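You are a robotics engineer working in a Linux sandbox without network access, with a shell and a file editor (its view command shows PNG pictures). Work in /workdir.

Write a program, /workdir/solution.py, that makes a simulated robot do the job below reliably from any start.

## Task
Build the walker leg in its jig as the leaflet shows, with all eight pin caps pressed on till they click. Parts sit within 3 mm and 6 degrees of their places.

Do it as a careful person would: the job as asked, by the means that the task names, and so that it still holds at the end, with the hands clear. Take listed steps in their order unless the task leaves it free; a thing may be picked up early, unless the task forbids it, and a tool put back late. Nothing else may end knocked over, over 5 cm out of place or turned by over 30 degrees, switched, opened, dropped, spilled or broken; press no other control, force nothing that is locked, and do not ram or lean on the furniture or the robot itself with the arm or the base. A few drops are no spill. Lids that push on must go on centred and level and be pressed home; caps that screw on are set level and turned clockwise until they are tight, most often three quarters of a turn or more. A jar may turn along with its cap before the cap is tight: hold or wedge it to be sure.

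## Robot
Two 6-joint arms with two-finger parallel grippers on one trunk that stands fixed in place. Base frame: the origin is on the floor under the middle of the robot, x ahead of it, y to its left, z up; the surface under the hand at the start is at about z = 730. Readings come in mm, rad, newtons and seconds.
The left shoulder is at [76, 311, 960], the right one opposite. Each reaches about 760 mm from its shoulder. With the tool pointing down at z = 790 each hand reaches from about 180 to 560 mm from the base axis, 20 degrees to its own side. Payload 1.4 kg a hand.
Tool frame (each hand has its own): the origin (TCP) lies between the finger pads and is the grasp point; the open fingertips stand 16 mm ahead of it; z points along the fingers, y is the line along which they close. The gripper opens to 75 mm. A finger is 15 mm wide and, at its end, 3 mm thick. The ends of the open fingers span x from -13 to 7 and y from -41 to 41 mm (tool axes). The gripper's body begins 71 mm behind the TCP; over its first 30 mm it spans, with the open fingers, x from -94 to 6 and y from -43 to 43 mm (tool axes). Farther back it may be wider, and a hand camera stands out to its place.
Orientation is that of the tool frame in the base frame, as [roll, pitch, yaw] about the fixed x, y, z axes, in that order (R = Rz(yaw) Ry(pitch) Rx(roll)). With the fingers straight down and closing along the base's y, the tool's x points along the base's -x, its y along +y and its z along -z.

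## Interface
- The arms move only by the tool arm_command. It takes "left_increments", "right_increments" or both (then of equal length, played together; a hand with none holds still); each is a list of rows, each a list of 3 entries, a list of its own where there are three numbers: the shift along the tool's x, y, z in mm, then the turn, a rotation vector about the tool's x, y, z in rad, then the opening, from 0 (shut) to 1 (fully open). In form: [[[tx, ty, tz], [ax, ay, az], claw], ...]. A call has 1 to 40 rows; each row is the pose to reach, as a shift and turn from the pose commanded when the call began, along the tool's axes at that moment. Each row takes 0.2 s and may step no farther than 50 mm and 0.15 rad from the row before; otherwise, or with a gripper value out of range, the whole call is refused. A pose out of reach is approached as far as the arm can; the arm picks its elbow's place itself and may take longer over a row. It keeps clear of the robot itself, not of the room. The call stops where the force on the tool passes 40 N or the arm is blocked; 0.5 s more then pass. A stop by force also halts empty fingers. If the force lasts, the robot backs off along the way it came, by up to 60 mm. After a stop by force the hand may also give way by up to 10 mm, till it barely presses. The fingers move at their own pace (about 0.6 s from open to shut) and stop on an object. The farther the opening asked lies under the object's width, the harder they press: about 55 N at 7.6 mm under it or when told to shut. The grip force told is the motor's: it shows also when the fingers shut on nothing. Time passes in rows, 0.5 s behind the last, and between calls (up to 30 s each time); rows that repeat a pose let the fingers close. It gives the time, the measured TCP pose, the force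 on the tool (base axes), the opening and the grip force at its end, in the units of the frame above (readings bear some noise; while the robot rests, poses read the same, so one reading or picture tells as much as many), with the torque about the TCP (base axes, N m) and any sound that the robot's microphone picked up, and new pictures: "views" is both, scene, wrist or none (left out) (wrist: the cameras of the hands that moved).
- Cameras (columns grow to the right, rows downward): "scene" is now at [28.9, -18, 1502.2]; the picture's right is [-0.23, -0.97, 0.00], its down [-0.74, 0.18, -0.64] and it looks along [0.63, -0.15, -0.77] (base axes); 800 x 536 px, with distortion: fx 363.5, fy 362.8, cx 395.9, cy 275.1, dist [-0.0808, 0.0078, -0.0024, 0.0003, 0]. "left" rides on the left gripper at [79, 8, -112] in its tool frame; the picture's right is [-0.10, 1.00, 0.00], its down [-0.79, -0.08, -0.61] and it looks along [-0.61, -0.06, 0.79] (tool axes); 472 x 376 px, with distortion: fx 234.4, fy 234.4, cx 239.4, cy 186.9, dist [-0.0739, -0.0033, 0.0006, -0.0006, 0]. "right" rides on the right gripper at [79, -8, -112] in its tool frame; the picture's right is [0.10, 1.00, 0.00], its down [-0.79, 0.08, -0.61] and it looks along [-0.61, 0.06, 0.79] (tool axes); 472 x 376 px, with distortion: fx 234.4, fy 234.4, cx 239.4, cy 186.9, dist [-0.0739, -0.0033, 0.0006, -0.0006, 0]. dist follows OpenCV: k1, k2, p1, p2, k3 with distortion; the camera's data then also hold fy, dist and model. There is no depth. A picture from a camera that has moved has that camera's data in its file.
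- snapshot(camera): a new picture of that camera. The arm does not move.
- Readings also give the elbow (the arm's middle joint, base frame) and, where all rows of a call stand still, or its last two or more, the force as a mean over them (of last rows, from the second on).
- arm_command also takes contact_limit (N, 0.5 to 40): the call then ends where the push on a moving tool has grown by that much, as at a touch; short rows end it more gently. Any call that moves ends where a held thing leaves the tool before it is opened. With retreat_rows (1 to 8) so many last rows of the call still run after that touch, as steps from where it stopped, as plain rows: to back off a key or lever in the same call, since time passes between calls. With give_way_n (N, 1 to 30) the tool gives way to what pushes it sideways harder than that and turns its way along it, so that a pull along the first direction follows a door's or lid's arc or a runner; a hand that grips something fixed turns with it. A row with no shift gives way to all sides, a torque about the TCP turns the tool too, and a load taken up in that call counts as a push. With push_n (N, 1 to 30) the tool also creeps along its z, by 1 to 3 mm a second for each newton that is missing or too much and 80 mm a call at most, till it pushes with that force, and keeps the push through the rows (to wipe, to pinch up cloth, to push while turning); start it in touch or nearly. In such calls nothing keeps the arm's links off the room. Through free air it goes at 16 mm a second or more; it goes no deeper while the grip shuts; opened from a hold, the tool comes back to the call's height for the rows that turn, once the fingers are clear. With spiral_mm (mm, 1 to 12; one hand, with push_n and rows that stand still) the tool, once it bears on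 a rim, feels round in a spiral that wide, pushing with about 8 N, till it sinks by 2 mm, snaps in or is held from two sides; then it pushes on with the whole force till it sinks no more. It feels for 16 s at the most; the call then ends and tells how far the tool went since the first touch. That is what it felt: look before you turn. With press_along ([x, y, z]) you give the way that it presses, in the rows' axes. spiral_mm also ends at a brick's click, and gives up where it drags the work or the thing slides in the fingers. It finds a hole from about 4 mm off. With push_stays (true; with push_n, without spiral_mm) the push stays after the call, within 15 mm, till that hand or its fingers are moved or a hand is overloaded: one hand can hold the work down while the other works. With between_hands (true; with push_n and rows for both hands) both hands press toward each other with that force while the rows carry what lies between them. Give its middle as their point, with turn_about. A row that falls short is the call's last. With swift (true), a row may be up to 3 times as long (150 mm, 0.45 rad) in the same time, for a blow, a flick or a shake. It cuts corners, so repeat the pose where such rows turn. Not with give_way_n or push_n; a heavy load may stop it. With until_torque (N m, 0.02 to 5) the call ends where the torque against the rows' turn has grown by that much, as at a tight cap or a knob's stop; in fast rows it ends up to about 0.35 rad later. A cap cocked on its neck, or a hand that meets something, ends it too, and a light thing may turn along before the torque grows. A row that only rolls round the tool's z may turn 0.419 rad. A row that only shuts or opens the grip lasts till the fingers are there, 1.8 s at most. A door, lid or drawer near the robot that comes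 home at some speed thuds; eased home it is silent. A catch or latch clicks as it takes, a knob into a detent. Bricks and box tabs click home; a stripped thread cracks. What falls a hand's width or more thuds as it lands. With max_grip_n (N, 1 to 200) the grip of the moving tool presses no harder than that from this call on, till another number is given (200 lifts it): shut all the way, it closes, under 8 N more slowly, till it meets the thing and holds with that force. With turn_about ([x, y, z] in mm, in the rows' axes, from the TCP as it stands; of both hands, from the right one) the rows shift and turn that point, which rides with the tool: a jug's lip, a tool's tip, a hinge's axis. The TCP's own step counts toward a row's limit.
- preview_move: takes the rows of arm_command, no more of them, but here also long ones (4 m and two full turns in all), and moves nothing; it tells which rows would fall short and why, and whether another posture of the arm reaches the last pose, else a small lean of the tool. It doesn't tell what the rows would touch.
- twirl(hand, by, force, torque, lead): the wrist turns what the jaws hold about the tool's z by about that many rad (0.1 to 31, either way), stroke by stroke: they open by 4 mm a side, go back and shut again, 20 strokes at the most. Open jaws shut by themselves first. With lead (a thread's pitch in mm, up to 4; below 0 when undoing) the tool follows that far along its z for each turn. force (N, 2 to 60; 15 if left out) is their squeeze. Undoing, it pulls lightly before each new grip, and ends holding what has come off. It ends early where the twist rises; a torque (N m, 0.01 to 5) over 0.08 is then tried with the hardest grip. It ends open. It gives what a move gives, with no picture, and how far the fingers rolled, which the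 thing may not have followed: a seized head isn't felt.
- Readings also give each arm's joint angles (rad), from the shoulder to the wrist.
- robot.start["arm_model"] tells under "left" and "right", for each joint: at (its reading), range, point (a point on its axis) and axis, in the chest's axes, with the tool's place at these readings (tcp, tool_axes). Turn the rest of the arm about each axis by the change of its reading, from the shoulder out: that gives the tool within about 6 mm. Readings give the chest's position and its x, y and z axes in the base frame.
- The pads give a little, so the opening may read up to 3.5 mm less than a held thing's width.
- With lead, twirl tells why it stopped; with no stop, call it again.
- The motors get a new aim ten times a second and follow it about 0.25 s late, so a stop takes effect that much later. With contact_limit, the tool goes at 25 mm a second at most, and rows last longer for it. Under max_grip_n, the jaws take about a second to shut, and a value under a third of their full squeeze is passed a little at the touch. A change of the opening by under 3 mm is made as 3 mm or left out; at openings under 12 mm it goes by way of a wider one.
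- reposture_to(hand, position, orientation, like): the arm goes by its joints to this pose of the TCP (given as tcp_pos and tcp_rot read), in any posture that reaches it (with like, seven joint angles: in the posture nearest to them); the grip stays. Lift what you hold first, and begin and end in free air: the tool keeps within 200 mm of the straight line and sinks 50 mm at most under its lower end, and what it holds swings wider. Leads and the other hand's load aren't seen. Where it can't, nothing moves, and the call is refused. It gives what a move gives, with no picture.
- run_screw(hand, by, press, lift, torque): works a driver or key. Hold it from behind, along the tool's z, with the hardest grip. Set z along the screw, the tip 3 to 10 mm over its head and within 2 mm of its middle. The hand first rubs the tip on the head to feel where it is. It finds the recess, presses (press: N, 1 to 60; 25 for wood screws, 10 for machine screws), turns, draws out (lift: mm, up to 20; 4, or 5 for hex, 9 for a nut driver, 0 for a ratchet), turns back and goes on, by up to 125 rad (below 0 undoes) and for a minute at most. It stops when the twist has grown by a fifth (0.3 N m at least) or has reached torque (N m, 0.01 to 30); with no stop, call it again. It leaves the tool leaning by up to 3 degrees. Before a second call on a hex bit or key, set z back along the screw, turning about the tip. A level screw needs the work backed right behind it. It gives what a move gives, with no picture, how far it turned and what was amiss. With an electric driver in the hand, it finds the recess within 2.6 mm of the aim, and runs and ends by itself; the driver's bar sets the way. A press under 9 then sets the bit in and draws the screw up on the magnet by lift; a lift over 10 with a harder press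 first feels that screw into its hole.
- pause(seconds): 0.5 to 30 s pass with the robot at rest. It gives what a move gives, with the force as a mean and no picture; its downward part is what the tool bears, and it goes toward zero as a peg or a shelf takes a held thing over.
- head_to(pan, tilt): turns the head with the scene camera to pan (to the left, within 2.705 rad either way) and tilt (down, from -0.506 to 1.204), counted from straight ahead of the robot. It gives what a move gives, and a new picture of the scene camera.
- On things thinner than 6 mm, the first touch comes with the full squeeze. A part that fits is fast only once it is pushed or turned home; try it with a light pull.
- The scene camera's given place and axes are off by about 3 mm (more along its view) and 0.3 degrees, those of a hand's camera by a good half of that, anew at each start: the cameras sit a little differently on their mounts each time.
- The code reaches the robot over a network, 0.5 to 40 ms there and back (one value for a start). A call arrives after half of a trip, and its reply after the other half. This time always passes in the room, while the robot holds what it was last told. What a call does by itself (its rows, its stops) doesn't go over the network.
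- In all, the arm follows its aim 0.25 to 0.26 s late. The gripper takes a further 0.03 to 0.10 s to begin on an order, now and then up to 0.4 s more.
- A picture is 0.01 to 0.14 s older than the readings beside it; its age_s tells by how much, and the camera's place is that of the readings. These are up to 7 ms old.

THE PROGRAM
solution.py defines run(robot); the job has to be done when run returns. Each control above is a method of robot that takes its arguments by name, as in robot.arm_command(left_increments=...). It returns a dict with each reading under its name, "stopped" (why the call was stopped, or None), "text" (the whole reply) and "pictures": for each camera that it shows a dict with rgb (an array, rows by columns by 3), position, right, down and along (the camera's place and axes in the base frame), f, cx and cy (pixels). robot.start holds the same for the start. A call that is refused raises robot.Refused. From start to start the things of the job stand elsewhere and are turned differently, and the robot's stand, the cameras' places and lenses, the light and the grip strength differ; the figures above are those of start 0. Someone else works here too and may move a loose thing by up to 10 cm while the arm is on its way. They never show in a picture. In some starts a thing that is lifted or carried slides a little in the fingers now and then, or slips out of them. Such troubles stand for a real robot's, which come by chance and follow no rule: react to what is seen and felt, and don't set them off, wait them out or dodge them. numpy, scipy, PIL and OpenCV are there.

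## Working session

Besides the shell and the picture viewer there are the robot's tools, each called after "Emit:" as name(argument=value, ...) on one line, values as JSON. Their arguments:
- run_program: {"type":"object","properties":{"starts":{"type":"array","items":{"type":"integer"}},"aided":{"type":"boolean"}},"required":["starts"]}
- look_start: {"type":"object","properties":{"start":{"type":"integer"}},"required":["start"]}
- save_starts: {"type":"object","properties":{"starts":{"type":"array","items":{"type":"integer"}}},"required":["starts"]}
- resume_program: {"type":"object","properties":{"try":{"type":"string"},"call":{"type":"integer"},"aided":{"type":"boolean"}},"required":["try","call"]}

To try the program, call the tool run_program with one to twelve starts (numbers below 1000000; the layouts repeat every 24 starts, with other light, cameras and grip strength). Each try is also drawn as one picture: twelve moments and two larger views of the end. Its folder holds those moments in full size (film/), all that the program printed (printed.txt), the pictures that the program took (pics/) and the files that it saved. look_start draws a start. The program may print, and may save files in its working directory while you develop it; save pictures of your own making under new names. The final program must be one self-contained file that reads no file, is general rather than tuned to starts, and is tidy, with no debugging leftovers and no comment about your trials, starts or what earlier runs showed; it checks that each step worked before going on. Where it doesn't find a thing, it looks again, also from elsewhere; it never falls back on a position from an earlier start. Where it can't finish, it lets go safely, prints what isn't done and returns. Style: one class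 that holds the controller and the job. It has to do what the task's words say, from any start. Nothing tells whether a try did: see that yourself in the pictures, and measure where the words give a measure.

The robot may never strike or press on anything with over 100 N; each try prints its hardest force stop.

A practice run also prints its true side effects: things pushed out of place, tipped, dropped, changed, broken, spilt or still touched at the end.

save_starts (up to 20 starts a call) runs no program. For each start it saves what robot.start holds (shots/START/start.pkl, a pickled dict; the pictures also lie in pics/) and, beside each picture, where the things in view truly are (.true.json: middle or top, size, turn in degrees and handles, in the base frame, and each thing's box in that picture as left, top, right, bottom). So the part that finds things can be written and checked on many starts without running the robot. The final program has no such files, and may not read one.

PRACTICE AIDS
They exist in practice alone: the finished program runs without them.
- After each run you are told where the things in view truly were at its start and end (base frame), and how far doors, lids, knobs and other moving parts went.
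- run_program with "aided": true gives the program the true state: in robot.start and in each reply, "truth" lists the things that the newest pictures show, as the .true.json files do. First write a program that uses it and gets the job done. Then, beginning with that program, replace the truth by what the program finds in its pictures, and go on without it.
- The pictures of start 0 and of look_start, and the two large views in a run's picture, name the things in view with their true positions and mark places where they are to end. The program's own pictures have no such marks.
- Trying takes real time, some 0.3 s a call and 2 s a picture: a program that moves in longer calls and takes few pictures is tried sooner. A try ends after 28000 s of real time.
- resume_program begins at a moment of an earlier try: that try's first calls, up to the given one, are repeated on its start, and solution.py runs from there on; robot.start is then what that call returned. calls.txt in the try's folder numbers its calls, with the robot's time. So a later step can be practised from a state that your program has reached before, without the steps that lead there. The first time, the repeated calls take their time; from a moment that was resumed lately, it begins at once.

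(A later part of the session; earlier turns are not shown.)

View /tmp/m.png

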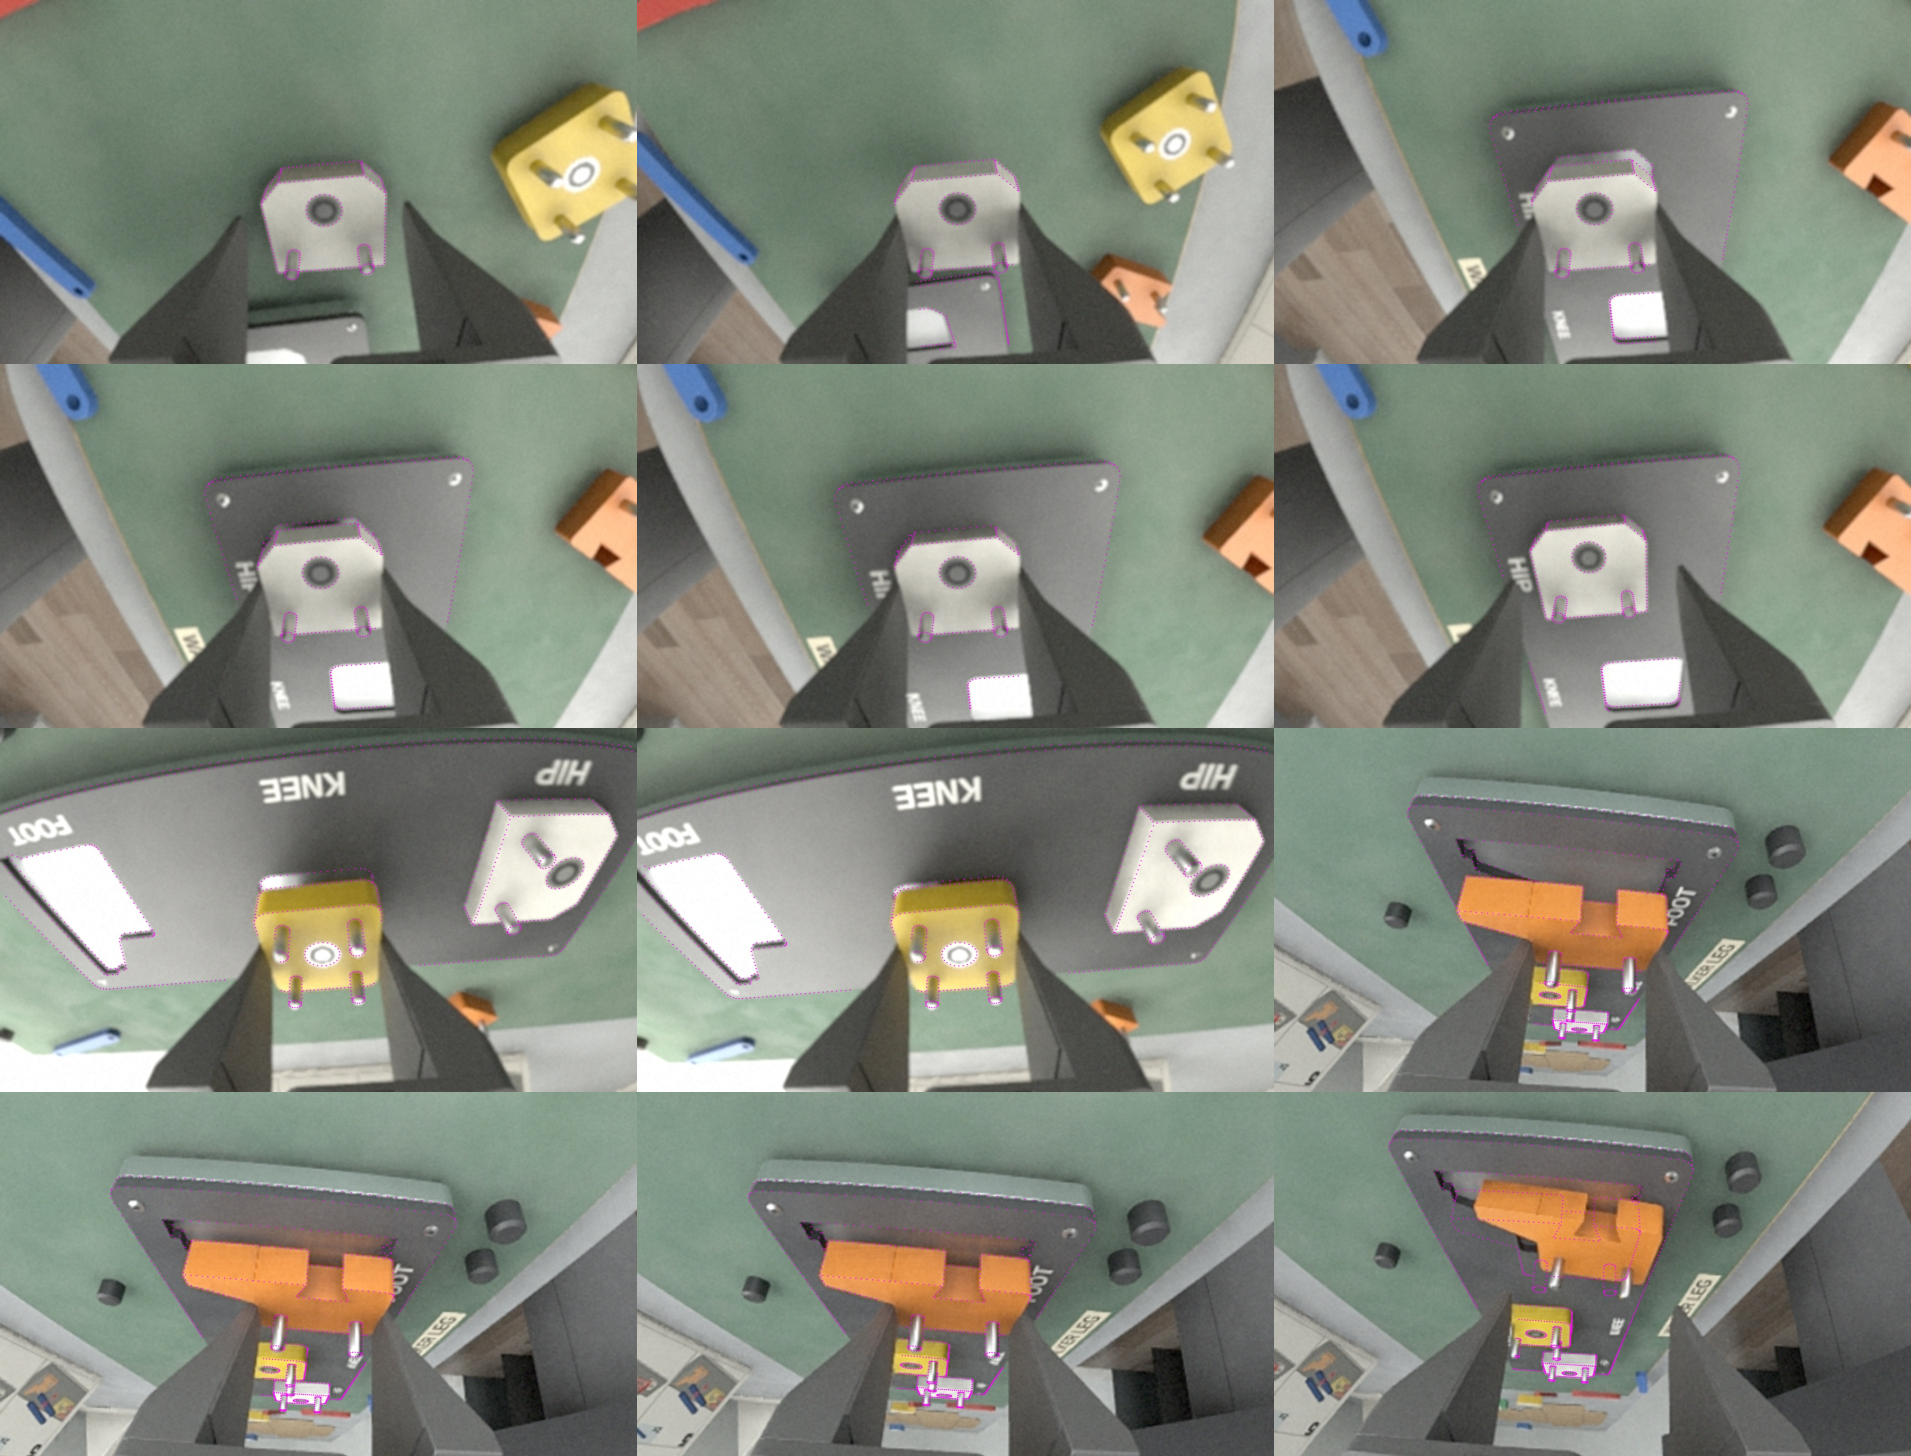

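```bash
cd /workdir && ls && ls src dev runs && wc -l src/* dev/*.py
```

```text
crop.py
dev
mont.py
pics
runs
shots
show_truth.py
solution.py
src
start0
tab.py
dev:
act0.py
base.py
bund.py
calls.py
ctl0.py
e1.py
e2.py
e3.py
e4.py
e5.py
eng.py
fr.py
harness.py
kin.py
kin2.py
kin3.py
lib.py
plan0.py
plot.py
rect.py
shapes.py
sheet.py
t_plan.py
x1.py
x2.py

runs:
003_start2
004_start0
005_start14
006_start22
007_start1
008_start1
009_start1
010_start1
011_start5
012_start5

src:
a_geo.py
b_shapes.py
c_vision.py
d_plan.py
  182 src/a_geo.py
   92 src/b_shapes.py
  185 src/c_vision.py
  162 src/d_plan.py
  101 dev/act0.py
   84 dev/base.py
   55 dev/bund.py
    9 dev/calls.py
  129 dev/ctl0.py
   17 dev/e1.py
   36 dev/e2.py
   32 dev/e3.py
   31 dev/e4.py
   32 dev/e5.py
  168 dev/eng.py
   23 dev/fr.py
   21 dev/harness.py
   41 dev/kin.py
   27 dev/kin2.py
   12 dev/kin3.py
    7 dev/lib.py
   92 dev/plan0.py
   12 dev/plot.py
   17 dev/rect.py
   32 dev/shapes.py
   20 dev/sheet.py
   41 dev/t_plan.py
   21 dev/x1.py
   24 dev/x2.py
 1705 total
```

```bash
cd /workdir && cat src/a_geo.py src/b_shapes.py
```

```text
"""Builds the walker leg in its jig: blocks, sole, links and pin caps, in the leaflet's order.

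Lengths are in mm, angles in rad. Poses are 4 x 4 matrices in the base frame unless said otherwise.
"""
from types import SimpleNamespace as Record

import cv2
import numpy as np
from scipy.spatial.transform import Rotation

X, Y, Z = np.eye(3)
TABLE, BOARD = 730.0, 742.0
BOARD_SIZE = np.array([700.0, 320.0])


# ---------------------------------------------------------------- rigid motions

def rot(v):
    return cv2.Rodrigues(np.asarray(v, float))[0]


def about(axis, angle):
    """Rotations about a coordinate axis (0, 1, 2), for one angle or an array of them."""
    R = np.zeros(np.shape(angle) + (3, 3))
    i, j = (axis + 1) % 3, (axis + 2) % 3
    R[..., axis, axis] = 1
    R[..., i, i] = R[..., j, j] = np.cos(angle)
    R[..., j, i] = np.sin(angle)
    R[..., i, j] = -R[..., j, i]
    return R


def pose(p=(0, 0, 0), R=np.eye(3)):
    T = np.zeros(np.broadcast_shapes(np.shape(p)[:-1], np.shape(R)[:-2]) + (4, 4))
    T[..., :3, :3], T[..., :3, 3], T[..., 3, 3] = R, p, 1
    return T


def inv(T):
    R = np.swapaxes(T[..., :3, :3], -1, -2)
    return pose(-(R @ T[..., :3, 3:])[..., 0], R)


def apply(T, points):
    """Points (n x 3) moved by one pose or by each of many."""
    return np.asarray(points, float) @ np.swapaxes(T[..., :3, :3], -1, -2) + T[..., None, :3, 3]


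def shifted(T, d):
    return pose(T[..., :3, 3] + d, T[..., :3, :3])


def nudged(T, d):
    """T shifted by d[:3] and turned about its own origin by d[3:], both in the outer axes."""
    return pose(T[:3, 3] + d[:3], rot(d[3:]) @ T[:3, :3])


def gap(A, B):
    """The nudge that takes A to B."""
    return np.r_[B[:3, 3] - A[:3, 3], Rotation.from_matrix(B[:3, :3] @ A[:3, :3].T).as_rotvec()]


def norm(v):
    return np.linalg.norm(v, axis=-1)


def unit(v):
    return v / np.maximum(norm(v), 1e-9)[..., None]


def grid(*axes):
    return np.stack(np.meshgrid(*axes, indexing='ij'), -1).reshape(-1, len(axes))


# ---------------------------------------------------------------- the arm

LIMITS = np.array([[-2.583, -1.535, 0.4, -1.535, 0.035, -2.059], [3.019, 2.059, 2.95, 1.535, 3.106, 2.059]])
WRIST = np.array([-44, 0, -166.3])
UPPER_ARM, FOREARM = 264.0, np.hypot(245, 60)
STICTION = np.array([2.3, 9.0, 7.0, 6.0, 4.5, 3.5]) * 1e-3
SHOULDER_PLAY = 2.5e-3
OPEN = 75.0


def shoulder(side):
    return np.array([60, 300 * side, 960.0])


def chain(side, q):
    """The tool's pose for six joint angles, and a point on each joint's axis and that axis."""
    q = np.moveaxis(q, -1, 0)
    steps = (((0, 0, 0), 2, -side, q[0]), ((20, 0, 0), 1, 1, q[1]), ((0, 0, UPPER_ARM), 1, 1, q[2] - np.pi / 2),
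             ((245, 0, 60), 1, 1, q[3]), ((74, 0, 0), 2, side, q[4] - np.pi / 2), ((0, 0, 0), 0, -side, q[5]))
    p, R, points, axes = shoulder(side), np.eye(3), [], []
    for offset, axis, sense, angle in steps:
        p = p + R @ np.array(offset, float)
        R = R @ about(axis, sense * angle)
        points.append(p)
        axes.append(sense * R[..., axis])
    R = R @ about(1, np.pi / 2)
    return pose(p - R @ WRIST, R), points, axes


def forward(side, q):
    return chain(side, q)[0]


def inverse(side, T):
    """Joint angles for tool poses; where a pose is too far, those of the stretched arm."""
    w = T[..., :3, 3] + T[..., :3, :3] @ WRIST - shoulder(side)
    heading = np.arctan2(w[..., 1], w[..., 0])
    R = about(2, -heading) @ T[..., :3, :3]
    swing, dip = np.arcsin(np.clip(R[..., 1, 2], -1, 1)), np.arctan2(-R[..., 2, 2], R[..., 0, 2])
    x = np.swapaxes(about(1, dip) @ about(2, swing), -1, -2) @ R[..., :1]
    out, up = norm(w[..., :2]) - 20 - 74 * np.cos(dip), w[..., 2] + 74 * np.sin(dip)
    d = np.clip(np.hypot(out, up), 20, UPPER_ARM + FOREARM - 0.01)
    lift = np.arctan2(out, up) - np.arccos((UPPER_ARM ** 2 + d * d - FOREARM ** 2) / (2 * UPPER_ARM * d))
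    bend = np.arccos((d * d - UPPER_ARM ** 2 - FOREARM ** 2) / (2 * UPPER_ARM * FOREARM)) + np.arctan2(60, 245)
    return np.stack([-side * heading, lift, bend, dip - lift - bend + np.pi / 2, np.pi / 2 + side * swing,
                     -side * np.arctan2(x[..., 1, 0], -x[..., 2, 0])], -1)


def gravity(side, q):
    """Rough torque of the arm's weight on each joint, in tens of N m."""
    T, points, axes = chain(side, q)
    centres = [(points[j] + points[j + 1]) / 2 for j in (1, 2, 3)] + [points[4] + 75 * T[:3, 2]]
    loads = list(zip(centres, (13.7, 9.8, 4.4, 9.8), (1, 2, 3, 5)))
    return np.array([sum(w * (a[1] * (c - p)[0] - a[0] * (c - p)[1]) for c, w, last in loads if j <= last)
                     for j, (p, a) in enumerate(zip(points, axes))]) / 1e4


def trunk_gap(T):
    """Rough room between the hand and the bar that carries the arms."""
    p = apply(T, [(0, 0, 0), (87, 0, -121), (-44, 0, -110), (-94, 0, -70), WRIST])
    return (np.hypot(np.maximum(p[..., 0] - 150, 0), p[..., 2] - 850) - [63, 35, 89, 66, 60]).min(-1)


# What is estimated of each arm: joint offsets, joint sag under weight, the stand, the camera's mount,
# and a rest of error at the tool that holds only near the present posture.
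OFFSET, SAG, STAND, MOUNT, REST = slice(0, 6), slice(6, 12), slice(12, 18), slice(18, 24), slice(24, 30)
ERROR_MEAN = np.r_[np.zeros(6), np.radians([0, 0.4, 0.7, 2, 4, 0]), np.zeros(18)]
ERROR_SPREAD = np.r_[np.radians([1.5, 1.5, 1.5, 3, 3, 3, 1e-3, 0.3, 0.4, 1.2, 2, 1e-3]), 7, 7, 5, np.radians([0.7] * 3),
                     [1.3] * 3, np.radians([0.2] * 3), [0.45] * 3, np.radians([0.12] * 3)]


def stand(side, error):
    return nudged(pose(shoulder(side)), error[STAND]) @ pose(-shoulder(side))


def true_tool(side, q, error, load):
    return nudged(stand(side, error) @ forward(side, q + error[OFFSET] + error[SAG] * load), error[REST])


def joints_for(side, T, error, load=0.0):
    """The joint readings at which the tool truly stands at T."""
    T = pose(T[..., :3, 3] - error[REST][:3], rot(-error[REST][3:]) @ T[..., :3, :3])
    return inverse(side, inv(stand(side, error)) @ T) - error[OFFSET] - error[SAG] * load


# A finger's outline in the tool's x and z, and how thick it is along z.
FINGER = np.array([(7, -71), (7, 16), (-4.5, 16), (-27, -11), (-53, -35), (-75, -48), (-92, -53), (-94, -71)], float)


def thickness(z):
    return np.interp(z, [-71, -60, -9, 6, 16], [28, 27, 6.5, 3.3, 2])


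def along(line, step):
    """Points along a polyline, at most a step apart."""
    return np.vstack([np.linspace(a, b, int(norm(b - a) / step) + 2) for a, b in zip(line, line[1:])])


def fingers(width, outline):
    x, z = outline.T
    return np.vstack([np.c_[x, side * (width / 2 + share * thickness(z)), z] for side in (-1, 1) for share in (0, 1)])


FINGER_END = along(np.array([(7, -20), (7, 16), (-4.5, 16), (-27, -11)]), 4)
FINGER_ROOT = np.vstack([along(np.array([(7, -35), (7, -71)]), 18), along(FINGER[3:], 18)[1:]])
HAND_BODY = np.vstack([grid([-94, -69, -44, -19, 6], [-48, -24, 0, 24, 48], [-71]),
                       grid([74], [-20, 0, 20], [-116]), grid([89], [-20, 0, 20], [-106]),
                       grid([101], [-20, 0, 20], [-122]), grid([30, 55], [0], [-116])])


# ---------------------------------------------------------------- shapes

def circle(x, y, r, n=24):
    a = np.arange(n) * 2 * np.pi / n
    return np.c_[x + 1.004 * r * np.cos(a), y + 1.004 * r * np.sin(a)]


def outline(*corners):
    """A polygon; a corner given with a third number is rounded with that radius."""
    points = []
    for i, corner in enumerate(corners):
        p = np.array(corner[:2], float)
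        if len(corner) == 2:
            points.append(p)
            continue
        a, b = unit(corners[i - 1][:2] - p), unit(corners[(i + 1) % len(corners)][:2] - p)
        points += [p + corner[2] * (a * (1 - np.sin(t)) + b * (1 - np.cos(t))) for t in np.linspace(0, np.pi / 2, 6)]
    return np.array(points)


def rounded(x, y, r):
    return outline((-x, -y, r), (x, -y, r), (x, y, r), (-x, y, r))


def chamfered(x, y, c):
    return outline((c - x, -y), (x, -y), (x, y), (c - x, y), (-x, y - c), (-x, c - y))


def shape(prisms, marks=(), step=2.0, tone=0):
    """Edge samples of a body made of prisms (rings, bottom, top, weight) with drawn marks (ring, height).

    The first ring of a prism is its outside, the others are holes. With tone, the top is known to be
    darker than the floors of the holes and brighter than the walls.
    """
    rows = []

    def edge(a, b, left, right, sharp, weight, tones=(0, 0)):
        length = norm(b - a)
        n = max(1, int(length / step + 0.37))
        rows.extend(np.r_[a + u * (b - a), (b - a) / length, left, right, sharp, weight * min(1, length / n / step), tones]
                    for u in (np.arange(n) + 0.5) / n)

    for rings, bottom, top, weight in prisms:
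        for hole, ring in enumerate(rings if weight else ()):
            ends = np.roll(ring, -1, 0)
            normals = np.cross(np.c_[unit(ends - ring), np.zeros(len(ring))], Z)
            for a, b, n, before in zip(ring, ends, normals, np.roll(normals, 1, 0)):
                edge(np.r_[a, top], np.r_[b, top], n, Z, True, weight, (-tone, tone * (hole > 0)))
                edge(np.r_[a, bottom], np.r_[b, bottom], n, -Z, True, weight, (tone, 0))
                edge(np.r_[a, bottom], np.r_[a, top], n, before, n @ before < 0.85, weight)
    for ring, z in marks:
        for a, b in zip(ring, np.roll(ring, -1, 0)):
            edge(np.r_[a, z], np.r_[b, z], Z, Z, True, 1)
    A = np.array(rows)
    walls = [(np.vstack(rings), np.vstack([np.roll(r, -1, 0) for r in rings]), bottom, top) for rings, bottom, top, _ in prisms]
    corners = [np.vstack([np.c_[rings[0], np.full(len(rings[0]), z)] for z in (bottom, top)]) for rings, bottom, top, _ in prisms]
    return Record(points=A[:, :3], tangents=A[:, 3:6], left=A[:, 6:9], right=A[:, 9:12], sharp=A[:, 12] > 0,
                  weights=A[:, 13], tones=A[:, 14:], walls=walls, corners=corners, hull=np.vstack(corners))


def block(ring, pins, marks=()):
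    return shape([([ring], 0, 16, 1)] + [([circle(x, y, 3, 16)], 16, 30.7, 0.4) for x, y in pins], marks)


def link(span):
    a = np.linspace(-np.pi / 2, np.pi / 2, 11)
    end = np.c_[span / 2 + 7 * np.cos(a), 7 * np.sin(a)]
    return shape([([np.vstack([end, -end])] + [circle(x, 0, 3.5, 16)[::-1] for x in (-span / 2, span / 2)], 0, 8, 1)])


# The leg as the leaflet shows it, in the jig's frame.
POCKET_FLOOR, JIG_TOP, BLOCK_TOP, LINK_TOP, PIN_TOP = 13.0, 18.0, 29.0, 37.0, 45.0
SEATS = {'hip': (-102.5, -11), 'knee': (-4, 15), 'foot': (106, 1.5), 'sole': (126, 2)}
PINS = {'hip': [(13.5, -17), (13.5, 17)], 'knee': [(-15, -17), (-15, 17), (15, -17), (15, 17)],
        'foot': [(-9, -29.5), (-9, 4.5)]}
FOOT_POCKET = outline((85.5, -38.5, 3), (125.7, -38.5), (125.7, -40.9), (135.9, -40.9), (135.9, 44.9), (125.7, 44.9),
                      (125.7, 41.5), (118.7, 41.5), (108.1, 16.5), (85.5, 16.5, 3))
POCKETS = [chamfered(25, 27.5, 9.3) + SEATS['hip'], rounded(26.5, 27.5, 6.7) + SEATS['knee'], FOOT_POCKET]
SHAPES = {
    'jig': shape([([rounded(150, 59, 6)] + [ring[::-1] for ring in POCKETS], POCKET_FLOOR, JIG_TOP, 1),
                  ([rounded(150, 59, 6)], 0, POCKET_FLOOR, 0)], step=3, tone=1),
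    'hip': block(chamfered(24.5, 27, 9), PINS['hip'], [(circle(-9.5, 0, 8), 16)]),
    'knee': block(rounded(26, 27, 6), PINS['knee'], [(circle(0, 0, 8), 16)]),
    'foot': block(outline((-20, -39.5, 3), (20, -39.5, 3), (20, -19.3), (10.6, -23.05), (10.6, -1.95), (20, -5.7),
                          (20, 39.5), (13, 39.5), (2.3, 14.5), (-20, 14.5, 3)), PINS['foot']),
    'sole': shape([([outline((0.4, -42), (9, -42, 2), (9, 42, 2), (0.4, 42), (0.4, -7), (-9, -3), (-9, -23), (0.4, -19))], 0, 16, 1)]),
    'thigh': link(np.hypot(70, 26)),
    'shin': link(np.hypot(86, 26)),
    'cap': shape([([circle(0, 0, 7)], 0, 11.5, 1)], step=1.0),
}
```

```bash
cd /workdir && cat src/c_vision.py src/d_plan.py
```

```text
# ---------------------------------------------------------------- fitting shapes to pictures

def make_view(picture):
    """A picture with its camera's data; 'free' marks the pixels that may be used."""
    U, _, V = np.linalg.svd(np.c_[picture['right'], picture['down'], picture['along']])
    rgb = np.ascontiguousarray(picture['rgb'], np.uint8)
    free = np.zeros(rgb.shape[:2], bool)
    free[3:-3, 3:-3] = True
    return Record(rgb=rgb, image=rgb.astype(np.float32), free=free, T=pose(picture['position'], U @ V), maps=None,
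                  f=np.array([picture['f'], picture.get('fy', picture['f'])]), c=np.array([picture['cx'], picture['cy']]),
                  dist=np.array(picture.get('dist', np.zeros(5)), float))


def project(view, points):
    p = (points - view.T[:3, 3]) @ view.T[:3, :3]
    x, y = np.moveaxis(np.clip(p[..., :2] / np.maximum(p[..., 2:], 1e-3), -5, 5), -1, 0)
    r = np.minimum(x * x + y * y, 2.2)
    k1, k2, p1, p2, k3 = view.dist
    g = 1 + r * (k1 + r * (k2 + r * k3))
    return np.stack([x * g + 2 * p1 * x * y + p2 * (r + 2 * x * x), y * g + p1 * (r + 2 * y * y) + 2 * p2 * x * y], -1) * view.f + view.c


def rays(view, pixels):
    K = np.array([[view.f[0], 0, view.c[0]], [0, view.f[1], view.c[1]], [0, 0, 1]])
    a = cv2.undistortPoints(np.asarray(pixels, float).reshape(-1, 1, 2), K, view.dist)[:, 0]
    return unit(np.c_[a, np.ones(len(a))]) @ view.T[:3, :3].T


def on_plane(view, pixels, z):
    d = rays(view, pixels)
    return view.T[:3, 3] + d * ((z - view.T[2, 3]) / np.minimum(d[:, 2], -0.02))[:, None]


def at(image, pixels):
    """The image's values at the nearest pixels."""
    u, v = np.moveaxis(np.round(pixels).astype(int), -1, 0)
    return image[np.clip(v, 0, image.shape[0] - 1), np.clip(u, 0, image.shape[1] - 1)]


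def fill(image, polygon, value=1):
    cv2.fillPoly(image, [np.round(np.clip(polygon, -4000, 4000) * 16).astype(np.int32)], value, shift=4)


def convex(points):
    return cv2.convexHull(np.asarray(points, np.float32))[:, 0]


def disc(radius):
    return cv2.getStructuringElement(cv2.MORPH_ELLIPSE, (2 * radius + 1, 2 * radius + 1))


def mask_hand(view, tool, width):
    """Takes the fingers and the gripper's body out of a hand camera's free pixels."""
    mask = np.zeros(view.free.shape, np.uint8)
    for side in (0, 1):
        for (x0, z0), (x1, z1) in zip(FINGER[2:], FINGER[3:]):
            piece = fingers(width, np.array([(7, z0), (x0, z0), (x1, z1), (7, z1)])).reshape(2, -1, 3)[side]
            fill(mask, convex(project(view, apply(tool, piece))))
    fill(mask, convex(project(view, apply(tool, grid([-94, 7], [-66, 0, 66], [-66, -150])))))
    view.free &= cv2.dilate(mask, disc(4)) == 0


def hidden(body, points, eye):
    """Which of the points the body hides from the eye (all in the body's frame)."""
    far = norm(eye - points)
    D = (eye - points) / far[:, None]
    rise = np.where(np.abs(D[:, 2]) < 1e-6, 1e-6, D[:, 2])
    out = np.zeros(len(points), bool)
    for A, B, bottom, top in body.walls:
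        t0, t1 = (bottom + 0.05 - points[:, 2]) / rise, (top - 0.05 - points[:, 2]) / rise
        enter, leave = np.maximum(np.minimum(t0, t1), 0.6), np.minimum(np.maximum(t0, t1), far)
        c = (A.min(0) + A.max(0)) / 2
        miss = np.abs(D[:, 0] * (c[1] - points[:, 1]) - D[:, 1] * (c[0] - points[:, 0]))
        k = np.flatnonzero((leave > enter) & (miss <= norm(A - c).max() * norm(D[:, :2])) & ~out)
        if not len(k):
            continue
        p, d = points[k, :2], D[k, :2]
        n = np.c_[-d[:, 1], d[:, 0]]
        a, b = (n @ ends.T - (n * p).sum(1)[:, None] for ends in (A, B))
        i, j = np.nonzero((a > 0) != (b > 0))
        crossing = A[j] + (B[j] - A[j]) * (a[i, j] / (a[i, j] - b[i, j]))[:, None]
        t = ((crossing - p[i]) * d[i]).sum(1) / (d[i] ** 2).sum(1)
        before = np.bincount(i, t < enter[k][i], len(k))
        within = np.bincount(i, (t >= enter[k][i]) & (t <= leave[k][i]), len(k))
        out[k] = (before % 2 == 1) | (within > 0)
    return out


def seen_edges(view, bodies, others=()):
    """The edge samples of the bodies, each a (shape, pose), that the camera sees past them and the others."""
    rows = []
    for body, T in bodies:
        to_eye = apply(inv(T), [view.T[:3, 3]]) - body.points
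        left, right = (body.left * to_eye).sum(1) > 0, (body.right * to_eye).sum(1) > 0
        k = (left != right) | (left & right & body.sharp)
        rows.append(np.c_[apply(T, body.points[k]), body.tangents[k] @ T[:3, :3].T, body.weights[k],
                          np.where(left[k], body.tones[k, 0], body.tones[k, 1])])
    edges = np.vstack(rows)
    edges = edges[((edges[:, :3] - view.T[:3, 3]) @ view.T[:3, 2] > 20) & at(view.free, project(view, edges[:, :3]))]
    for body, T in [*bodies, *others]:
        edges = edges[~hidden(body, apply(inv(T), edges[:, :3]), apply(inv(T), [view.T[:3, 3]])[0])]
    return edges


def trace(view, edges, motion):
    """Moved edge samples: their places, pixels, normals in the picture and weights."""
    points = apply(motion, edges[:, :3])
    pixels = project(view, points)
    t = project(view, points + 0.1 * edges[:, 3:6] @ motion[:3, :3].T) - pixels
    return points, pixels, unit(np.c_[-t[:, 1], t[:, 0]]), edges[:, 6] * np.minimum(1, 15 * norm(t))


def find_edges(view, pixels, normals, reach, tones):
    """Offset along the normal and strength of the likeliest edge near each pixel."""
    s = np.arange(-np.ceil(reach) - 2, np.ceil(reach) + 2.1, 0.5)
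    line = (pixels[:, None] + s[:, None] * normals[:, None]).astype(np.float32)
    aside = np.c_[normals[:, 1], -normals[:, 0]].astype(np.float32)[:, None]
    profile = sum(cv2.remap(view.image, line + a * aside, None, cv2.INTER_CUBIC, borderMode=cv2.BORDER_REPLICATE) for a in (-1, 0, 1)) / 3
    slope = (profile[:, 3:] + profile[:, 2:-1] / 2 - profile[:, 1:-2] / 2 - profile[:, :-3]) / 1.75
    g, s = norm(slope), (s[3:] + s[:-3]) / 2
    peak = (g[:, 1:-1] >= g[:, :-2]) & (g[:, 1:-1] > g[:, 2:]) & (slope[:, 1:-1].sum(2) * tones[:, None] >= 0)
    score = peak * np.sqrt(np.maximum(g[:, 1:-1] - 3, 0)) * np.exp(-0.5 * (s[1:-1] / (0.7 * reach)) ** 2)
    i, j = np.arange(len(g)), score.argmax(1) + 1
    offset = s[j] + 0.25 * (g[i, j - 1] - g[i, j + 1]) / np.minimum(g[i, j - 1] - 2 * g[i, j] + g[i, j + 1], -1e-6)
    before, after = profile[i, j - 1].mean(1), profile[i, j + 4].mean(1)
    offset -= 0.35 * (before - after) / (before + after + 1)  # bright areas bleed into dark ones
    found = score[i, j - 1] > 0
    return offset * found, g[i, j] * found


def belief(shift, turn, axes=np.eye(3)):
    """Information on a nudge, from its spreads along and about the given axes."""
    A = np.kron(np.eye(2), axes)
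    return A @ np.diag(np.r_[np.broadcast_to(shift, 3), np.broadcast_to(turn, 3)] ** -2.0) @ A.T


FINE, COARSE = (3, 2, 2, 1.5, 1.5), (8, 6, 5, 4, 3, 2, 2, 1.5, 1.5)


def fit(view, bodies, T, prior, reaches=FINE, others=(), start=None):
    """Fits a rigid group of (shape, pose in the group) to the picture's edges, held to T by the prior.

    Gives the pose, the share of its edges that were found there, their number and the information won.
    """
    expected, T = T, T if start is None else start
    for i, reach in enumerate(reaches):
        if i % 3 == 0:
            edges, back = seen_edges(view, [(body, T @ inner) for body, inner in bodies], others), inv(T)
        if len(edges) < 8:
            return Record(T=T, score=0.0, count=0.0, info=prior)
        points, pixels, normals, weights = trace(view, edges, T @ back)
        offset, strength = find_edges(view, pixels, normals, reach, edges[:, 7])
        G = np.stack([((project(view, points + 0.1 * axis) - pixels) * normals).sum(1) * 10 for axis in (X, Y, Z)], 1)
        J = np.c_[G, np.cross(points - T[:3, 3], G)]
        trust, step, pull = weights * strength ** 2 / (strength ** 2 + 150), np.zeros(6), prior @ gap(T, expected)
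        for _ in range(3):
            w = trust / (1 + ((offset - J @ step) / (0.25 * reach)) ** 2)
            info = J.T @ (J * w[:, None]) + prior
            step = np.linalg.solve(info, J.T @ (w * offset) + pull)
        T = nudged(T, step)
    score = (trust * np.exp(-0.5 * ((offset - J @ step) / 0.6) ** 2)).sum() / weights.sum()
    return Record(T=T, score=score, count=weights.sum(), info=info)


def slide(view, bodies, T, reach):
    """The pose, swung about the camera, whose edges best meet the picture's within so many pixels; and how well."""
    if view.maps is None:
        smooth = cv2.GaussianBlur(view.image, (0, 0), 0.8)
        gx, gy = cv2.Sobel(smooth, -1, 1, 0) / 8, cv2.Sobel(smooth, -1, 0, 1) / 8
        g = [norm(gx * np.cos(a) + gy * np.sin(a)) for a in np.arange(8) * np.pi / 8]
        g = [np.maximum(g[i] - g[i - 4], 0) ** 2 for i in range(8)]
        view.maps = np.pad([cv2.GaussianBlur(np.float32(e / (e + 60) * view.free), (0, 0), 1.0) for e in g], ((0, 0), (60, 60), (60, 60)))
    edges = seen_edges(view, [(body, T @ inner) for body, inner in bodies])
    if len(edges) < 8:
        return T, 0.0
    _, pixels, normals, weights = trace(view, edges, np.eye(4))
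    bins = np.round(np.arctan2(normals[:, 1], normals[:, 0]) * 8 / np.pi).astype(int) % 8
    votes = sum(w * view.maps[b, v - reach:v + reach + 1, u - reach:u + reach + 1]
                for b, (u, v), w in zip(bins, pixels.round().astype(int) + 60, weights))
    middle = np.average(pixels, 0, weights)
    a, b = rays(view, [middle, middle + np.unravel_index(votes.argmax(), votes.shape)[::-1] - reach])
    eye = view.T[:3, 3]
    return pose(eye, rot(np.cross(a, b))) @ pose(-eye) @ T, votes.max() / weights.sum()


# ---------------------------------------------------------------- how the parts can be held and laid down

PAD = np.array([1.0, 0.0, 11.0])


def inside(body, points, margin):
    """Which points (any array of them, in the body's frame) lie over the margin deep in the body."""
    hit = np.zeros(points.shape[:-1], bool)
    for A, _, bottom, top in body.walls:
        plan = np.zeros((480, 480), np.uint8)
        fill(plan, A * 4 + 240)
        plan = cv2.erode(plan, disc(round(4 * margin)))
        hit |= (at(plan, points[..., :2] * 4 + 240) > 0) & (points[..., 2] > bottom + margin) & (points[..., 2] < top - margin)
    return hit


def pinches(body, axis, low, high, centre, penalty=0.0):
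    """Tool poses in a part's frame that close along an axis on the box from low to high, with a cost for each."""
    low, high, a = np.array(low, float), np.array(high, float), np.eye(3)[axis]
    width = (high - low) @ a
    low, high = low + a * width / 2, high - a * width / 2
    middle, half = (low + high) / 2, (high - low) / 2
    face = middle + grid(*[np.linspace(-h, h, int(min(2 * h, 40)) + 1) for h in half])
    spots = middle + grid(*[np.linspace(-h, h, 2 * int(h / 1.5) + 1) if h < 9.5 else np.linspace(-h, h, 7) * min(0.9, 18 / h) for h in half])
    base = np.c_[np.cross(a, np.roll(a, 1)), a, np.roll(a, 1)]
    R = np.vstack([about(axis, np.arange(48) * np.pi / 24) @ base @ about(2, flip) for flip in (0, np.pi)])
    G = pose(spots[:, None] - R @ PAD, R).reshape(-1, 4, 4)
    p = apply(inv(G), face)
    touch = (p[..., 2] < 16) & (p[..., 2] > -12) & (p[..., 0] < 7) & (p[..., 0] > -4.5 - 0.85 * (16 - p[..., 2]))
    area = touch.mean(1) * np.prod(np.delete(high - low, axis))
    lever = touch @ face / np.maximum(touch.sum(1), 1)[:, None] - centre
    ample = min(150, 0.75 * np.prod(np.delete(high - low, axis)))
    cost = penalty + 4 * np.maximum(1 - area / ample, 0) ** 2 + (norm(lever - np.outer(lever @ a, a)) / 16) ** 2
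    keep = area > 0.25 * ample
    keep[keep] = ~inside(body, apply(G[keep], fingers(width + 1, along(FINGER[:5], 3))), 0.25).any(1)
    return G[keep], np.full(keep.sum(), width), cost[keep]


def resting(body, R):
    """The pose of a body turned by R with its lowest point on the ground and its middle over the origin."""
    p = body.hull @ R.T
    return pose(-np.r_[(p.min(0) + p.max(0))[:2] / 2, p[:, 2].min()], R)


def kind_of(name, centre, boxes, symmetries=(np.eye(3),), lays=(np.eye(3),), sides=(), topples=()):
    """All that is known of a kind of part.

    boxes: where it can be pinched; lays: the attitudes it may be put down in; sides: others that it may be found in;
    topples: further leans from which it falls into the first of these.
    """
    body, centre = SHAPES[name], np.array(centre, float)
    grasps, widths, costs = (np.concatenate(a) for a in zip(*[pinches(body, *box[:3], centre, *box[3:]) for box in boxes]))
    leans = [(np.eye(3), 0.0)] + [(R, 3.0) for R in topples]
    return Record(name=name, body=body, centre=centre, grasps=grasps, widths=widths, costs=costs,
                  radius=norm(body.hull[:, :2]).max(), rests=[resting(body, R) for R in (*lays, *sides)],
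                  symmetries=np.array([pose(centre, R) @ pose(-centre) for R in symmetries]),
                  lays=[(resting(body, lean @ R), resting(body, R), cost) for R in lays for lean, cost in leans])


def catalogue():
    quarter, half, upright = np.pi / 2, np.pi, np.eye(3)
    ends = [about(0, half)] + [about(axis, a) for axis in (0, 1) for a in (-quarter, quarter)]
    tips = [about(axis, a) for axis in (0, 1) for a in (-0.25, 0.25)]
    kinds = [
        kind_of('hip', (0.5, 0, 8), [(0, (-24.5, -17, 0), (24.5, 17, 16)), (1, (-15, -27, 0), (24, 27, 16))], sides=ends, topples=tips),
        kind_of('knee', (0, 0, 8), [(0, (-26, -20, 0), (26, 20, 16)), (1, (-20, -27, 0), (20, 27, 16))],
                (upright, about(2, half)), sides=ends, topples=tips),
        kind_of('foot', (0, -8, 8), [(0, (-20, -36, 0), (20, -20, 16), 0.3), (0, (-20, -5, 0), (20, 11, 16)),
                                     (1, (-17, -39.5, 0), (1, 14.5, 16))], sides=ends, topples=tips),
        kind_of('sole', (3, -3, 8), [(0, (-9, -22, 0), (9, -4, 16)), (0, (0.4, -2, 0), (9, 24, 16), 0.5),
                                     (1, (-9, -23, 0), (-2, -3, 16), 2), (2, (0.4, -20, 0), (9, 14, 16), 1)],
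                lays=(upright, about(1, quarter)), sides=(about(0, half), about(1, -quarter)), topples=tips[2:]),
        kind_of('cap', (0, 0, 6), [(1, (-3, -7, 0), (3, 7, 12)), (2, (-5, -5, 0), (5, 5, 12), 2)], about(2, np.arange(24) * half / 12),
                lays=(upright, about(1, quarter)), sides=(about(1, half),), topples=[about(1, a) for a in (-0.3, 0.3)])]
    for name in ('thigh', 'shin'):
        kinds.append(kind_of(name, (0, 0, 4), [(1, (-34, -7, 0), (34, 7, 8)), (2, (-30, -7, 0), (30, 7, 8), 1)],
                             [upright] + [about(axis, half) for axis in range(3)], lays=(upright, about(0, half)),
                             sides=(about(0, quarter),), topples=[about(0, a) for a in (-0.85, 0.85)] + tips[2:]))
    return {kind.name: kind for kind in kinds}


# ---------------------------------------------------------------- room for the hand

def relief_pixels(points):
    return points[..., :2] + [0, 750]


def relief_of(patches):
    """Maps of the height of what stands on the table, from (outline, height) patches: a sharp one and a blunt one."""
    heights = np.full((1500, 950), TABLE, np.float32)
    for ring, height in sorted(patches, key=lambda patch: patch[1]):
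        fill(heights, relief_pixels(ring), float(height))
    return Record(sharp=cv2.dilate(heights, disc(1)), blunt=cv2.dilate(heights, np.ones((19, 19), np.uint8)))


def patches_of(body, T):
    if T[2, 2] > 0.995:
        return [(p, p[:, 2].max()) for p in (apply(T, c[len(c) // 2:]) for c in body.corners)]
    return [(convex(p[:, :2]), p[:, 2].max()) for p in (apply(T, c) for c in body.corners)]


def headroom(heights, points):
    ground = at(heights, relief_pixels(points)) if np.ndim(heights) else heights
    return (points[..., 2] - ground).min(-1)


def hand_room(relief, T, width):
    """Height of the fingertips, and of the rest of the hand, over what lies below them."""
    def spread(outline):
        sides = np.repeat([-0.5, 0.5], 2 * len(outline))[:, None]
        return apply(T, fingers(0, outline)) + sides * (np.asarray(width)[..., None] * T[..., :3, 1])[..., None, :]
    return (headroom(relief.sharp, spread(FINGER_END)),
            np.minimum(headroom(relief.blunt, spread(FINGER_ROOT)), headroom(relief.blunt, apply(T, HAND_BODY))))


FLAT = Record(sharp=0.0, blunt=0.0)


def room_cost(relief, T, width, play):
    """Cost of the closeness of a hand to the things around while it opens from a width by so much."""
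    tips, body = np.minimum(hand_room(relief, T, width), hand_room(relief, T, np.minimum(width + play, OPEN)))
    cost = (np.maximum(2.5 - tips, 0) / 1.5) ** 2 + (np.maximum(14 - body, 0) / 7) ** 2
    return np.where((tips > 0.5) & (body > 3.5), cost, np.inf)


def reach_margin(q):
    return np.minimum(q - LIMITS[0], LIMITS[1] - q).min(-1)


def posture_cost(side, error, T, rise, care=1.0):
    """Cost of the postures that tool poses call for, there and so much higher; infinite where there is none."""
    cost = np.full(T.shape[:-2], np.inf)
    down = T[..., 2, 2] < -0.5
    T = T[down]
    q, above = joints_for(side, T, error, TYPICAL_LOAD), joints_for(side, shifted(T, rise * Z), error, TYPICAL_LOAD)
    margin, trunk = np.minimum(reach_margin(q), reach_margin(above) + 0.02), trunk_gap(T)
    price = (care * (2.5 * np.arccos(np.minimum(-T[:, 2, 2], 1)) ** 2 + (np.maximum(0.95 - q[:, 2], 0) / 0.4) ** 2)
             + (np.maximum(0.2 - margin, 0) / 0.12) ** 2 + (np.maximum(35 - trunk, 0) / 20) ** 2 + (np.maximum(q[:, 2] - 2.55, 0) / 0.2) ** 2)
    cost[down] = np.where((margin > 0.035) & (trunk > -5), price, np.inf)
    return cost


TYPICAL_LOAD = np.array([0, 1.05, 0.45, 0.03, 0, 0])
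REGRASP_COST = 6.0


def cheapest_of_each_turn(grasps, costs):
    order = np.argsort(costs)[:np.isfinite(costs).sum()]
    return order[np.sort(np.unique(np.round(grasps[order, :3, 1:3].reshape(-1, 6), 3) + 0.0, axis=0, return_index=True)[1])][:40]


def seats_of_leg():
    """Each part's seat in the jig's frame, in the leaflet's order."""
    seats = [(name, pose((*SEATS[name], POCKET_FLOOR))) for name in ('hip', 'knee', 'foot', 'sole')]
    pins = np.vstack([np.add(PINS[name], SEATS[name]) for name in ('hip', 'knee', 'foot')])
    for name, i in (('thigh', 0), ('thigh', 1), ('shin', 4), ('shin', 5)):
        dx, dy = pins[i + 2] - pins[i]
        seats.append((name, pose((*(pins[i] + pins[i + 2]) / 2, BLOCK_TOP), about(2, np.arctan2(dy, dx)))))
    seats += [('cap', pose((*pin, LINK_TOP))) for pin in pins]
    return [Record(name=name, T=T, filled=False) for name, T in seats]
```

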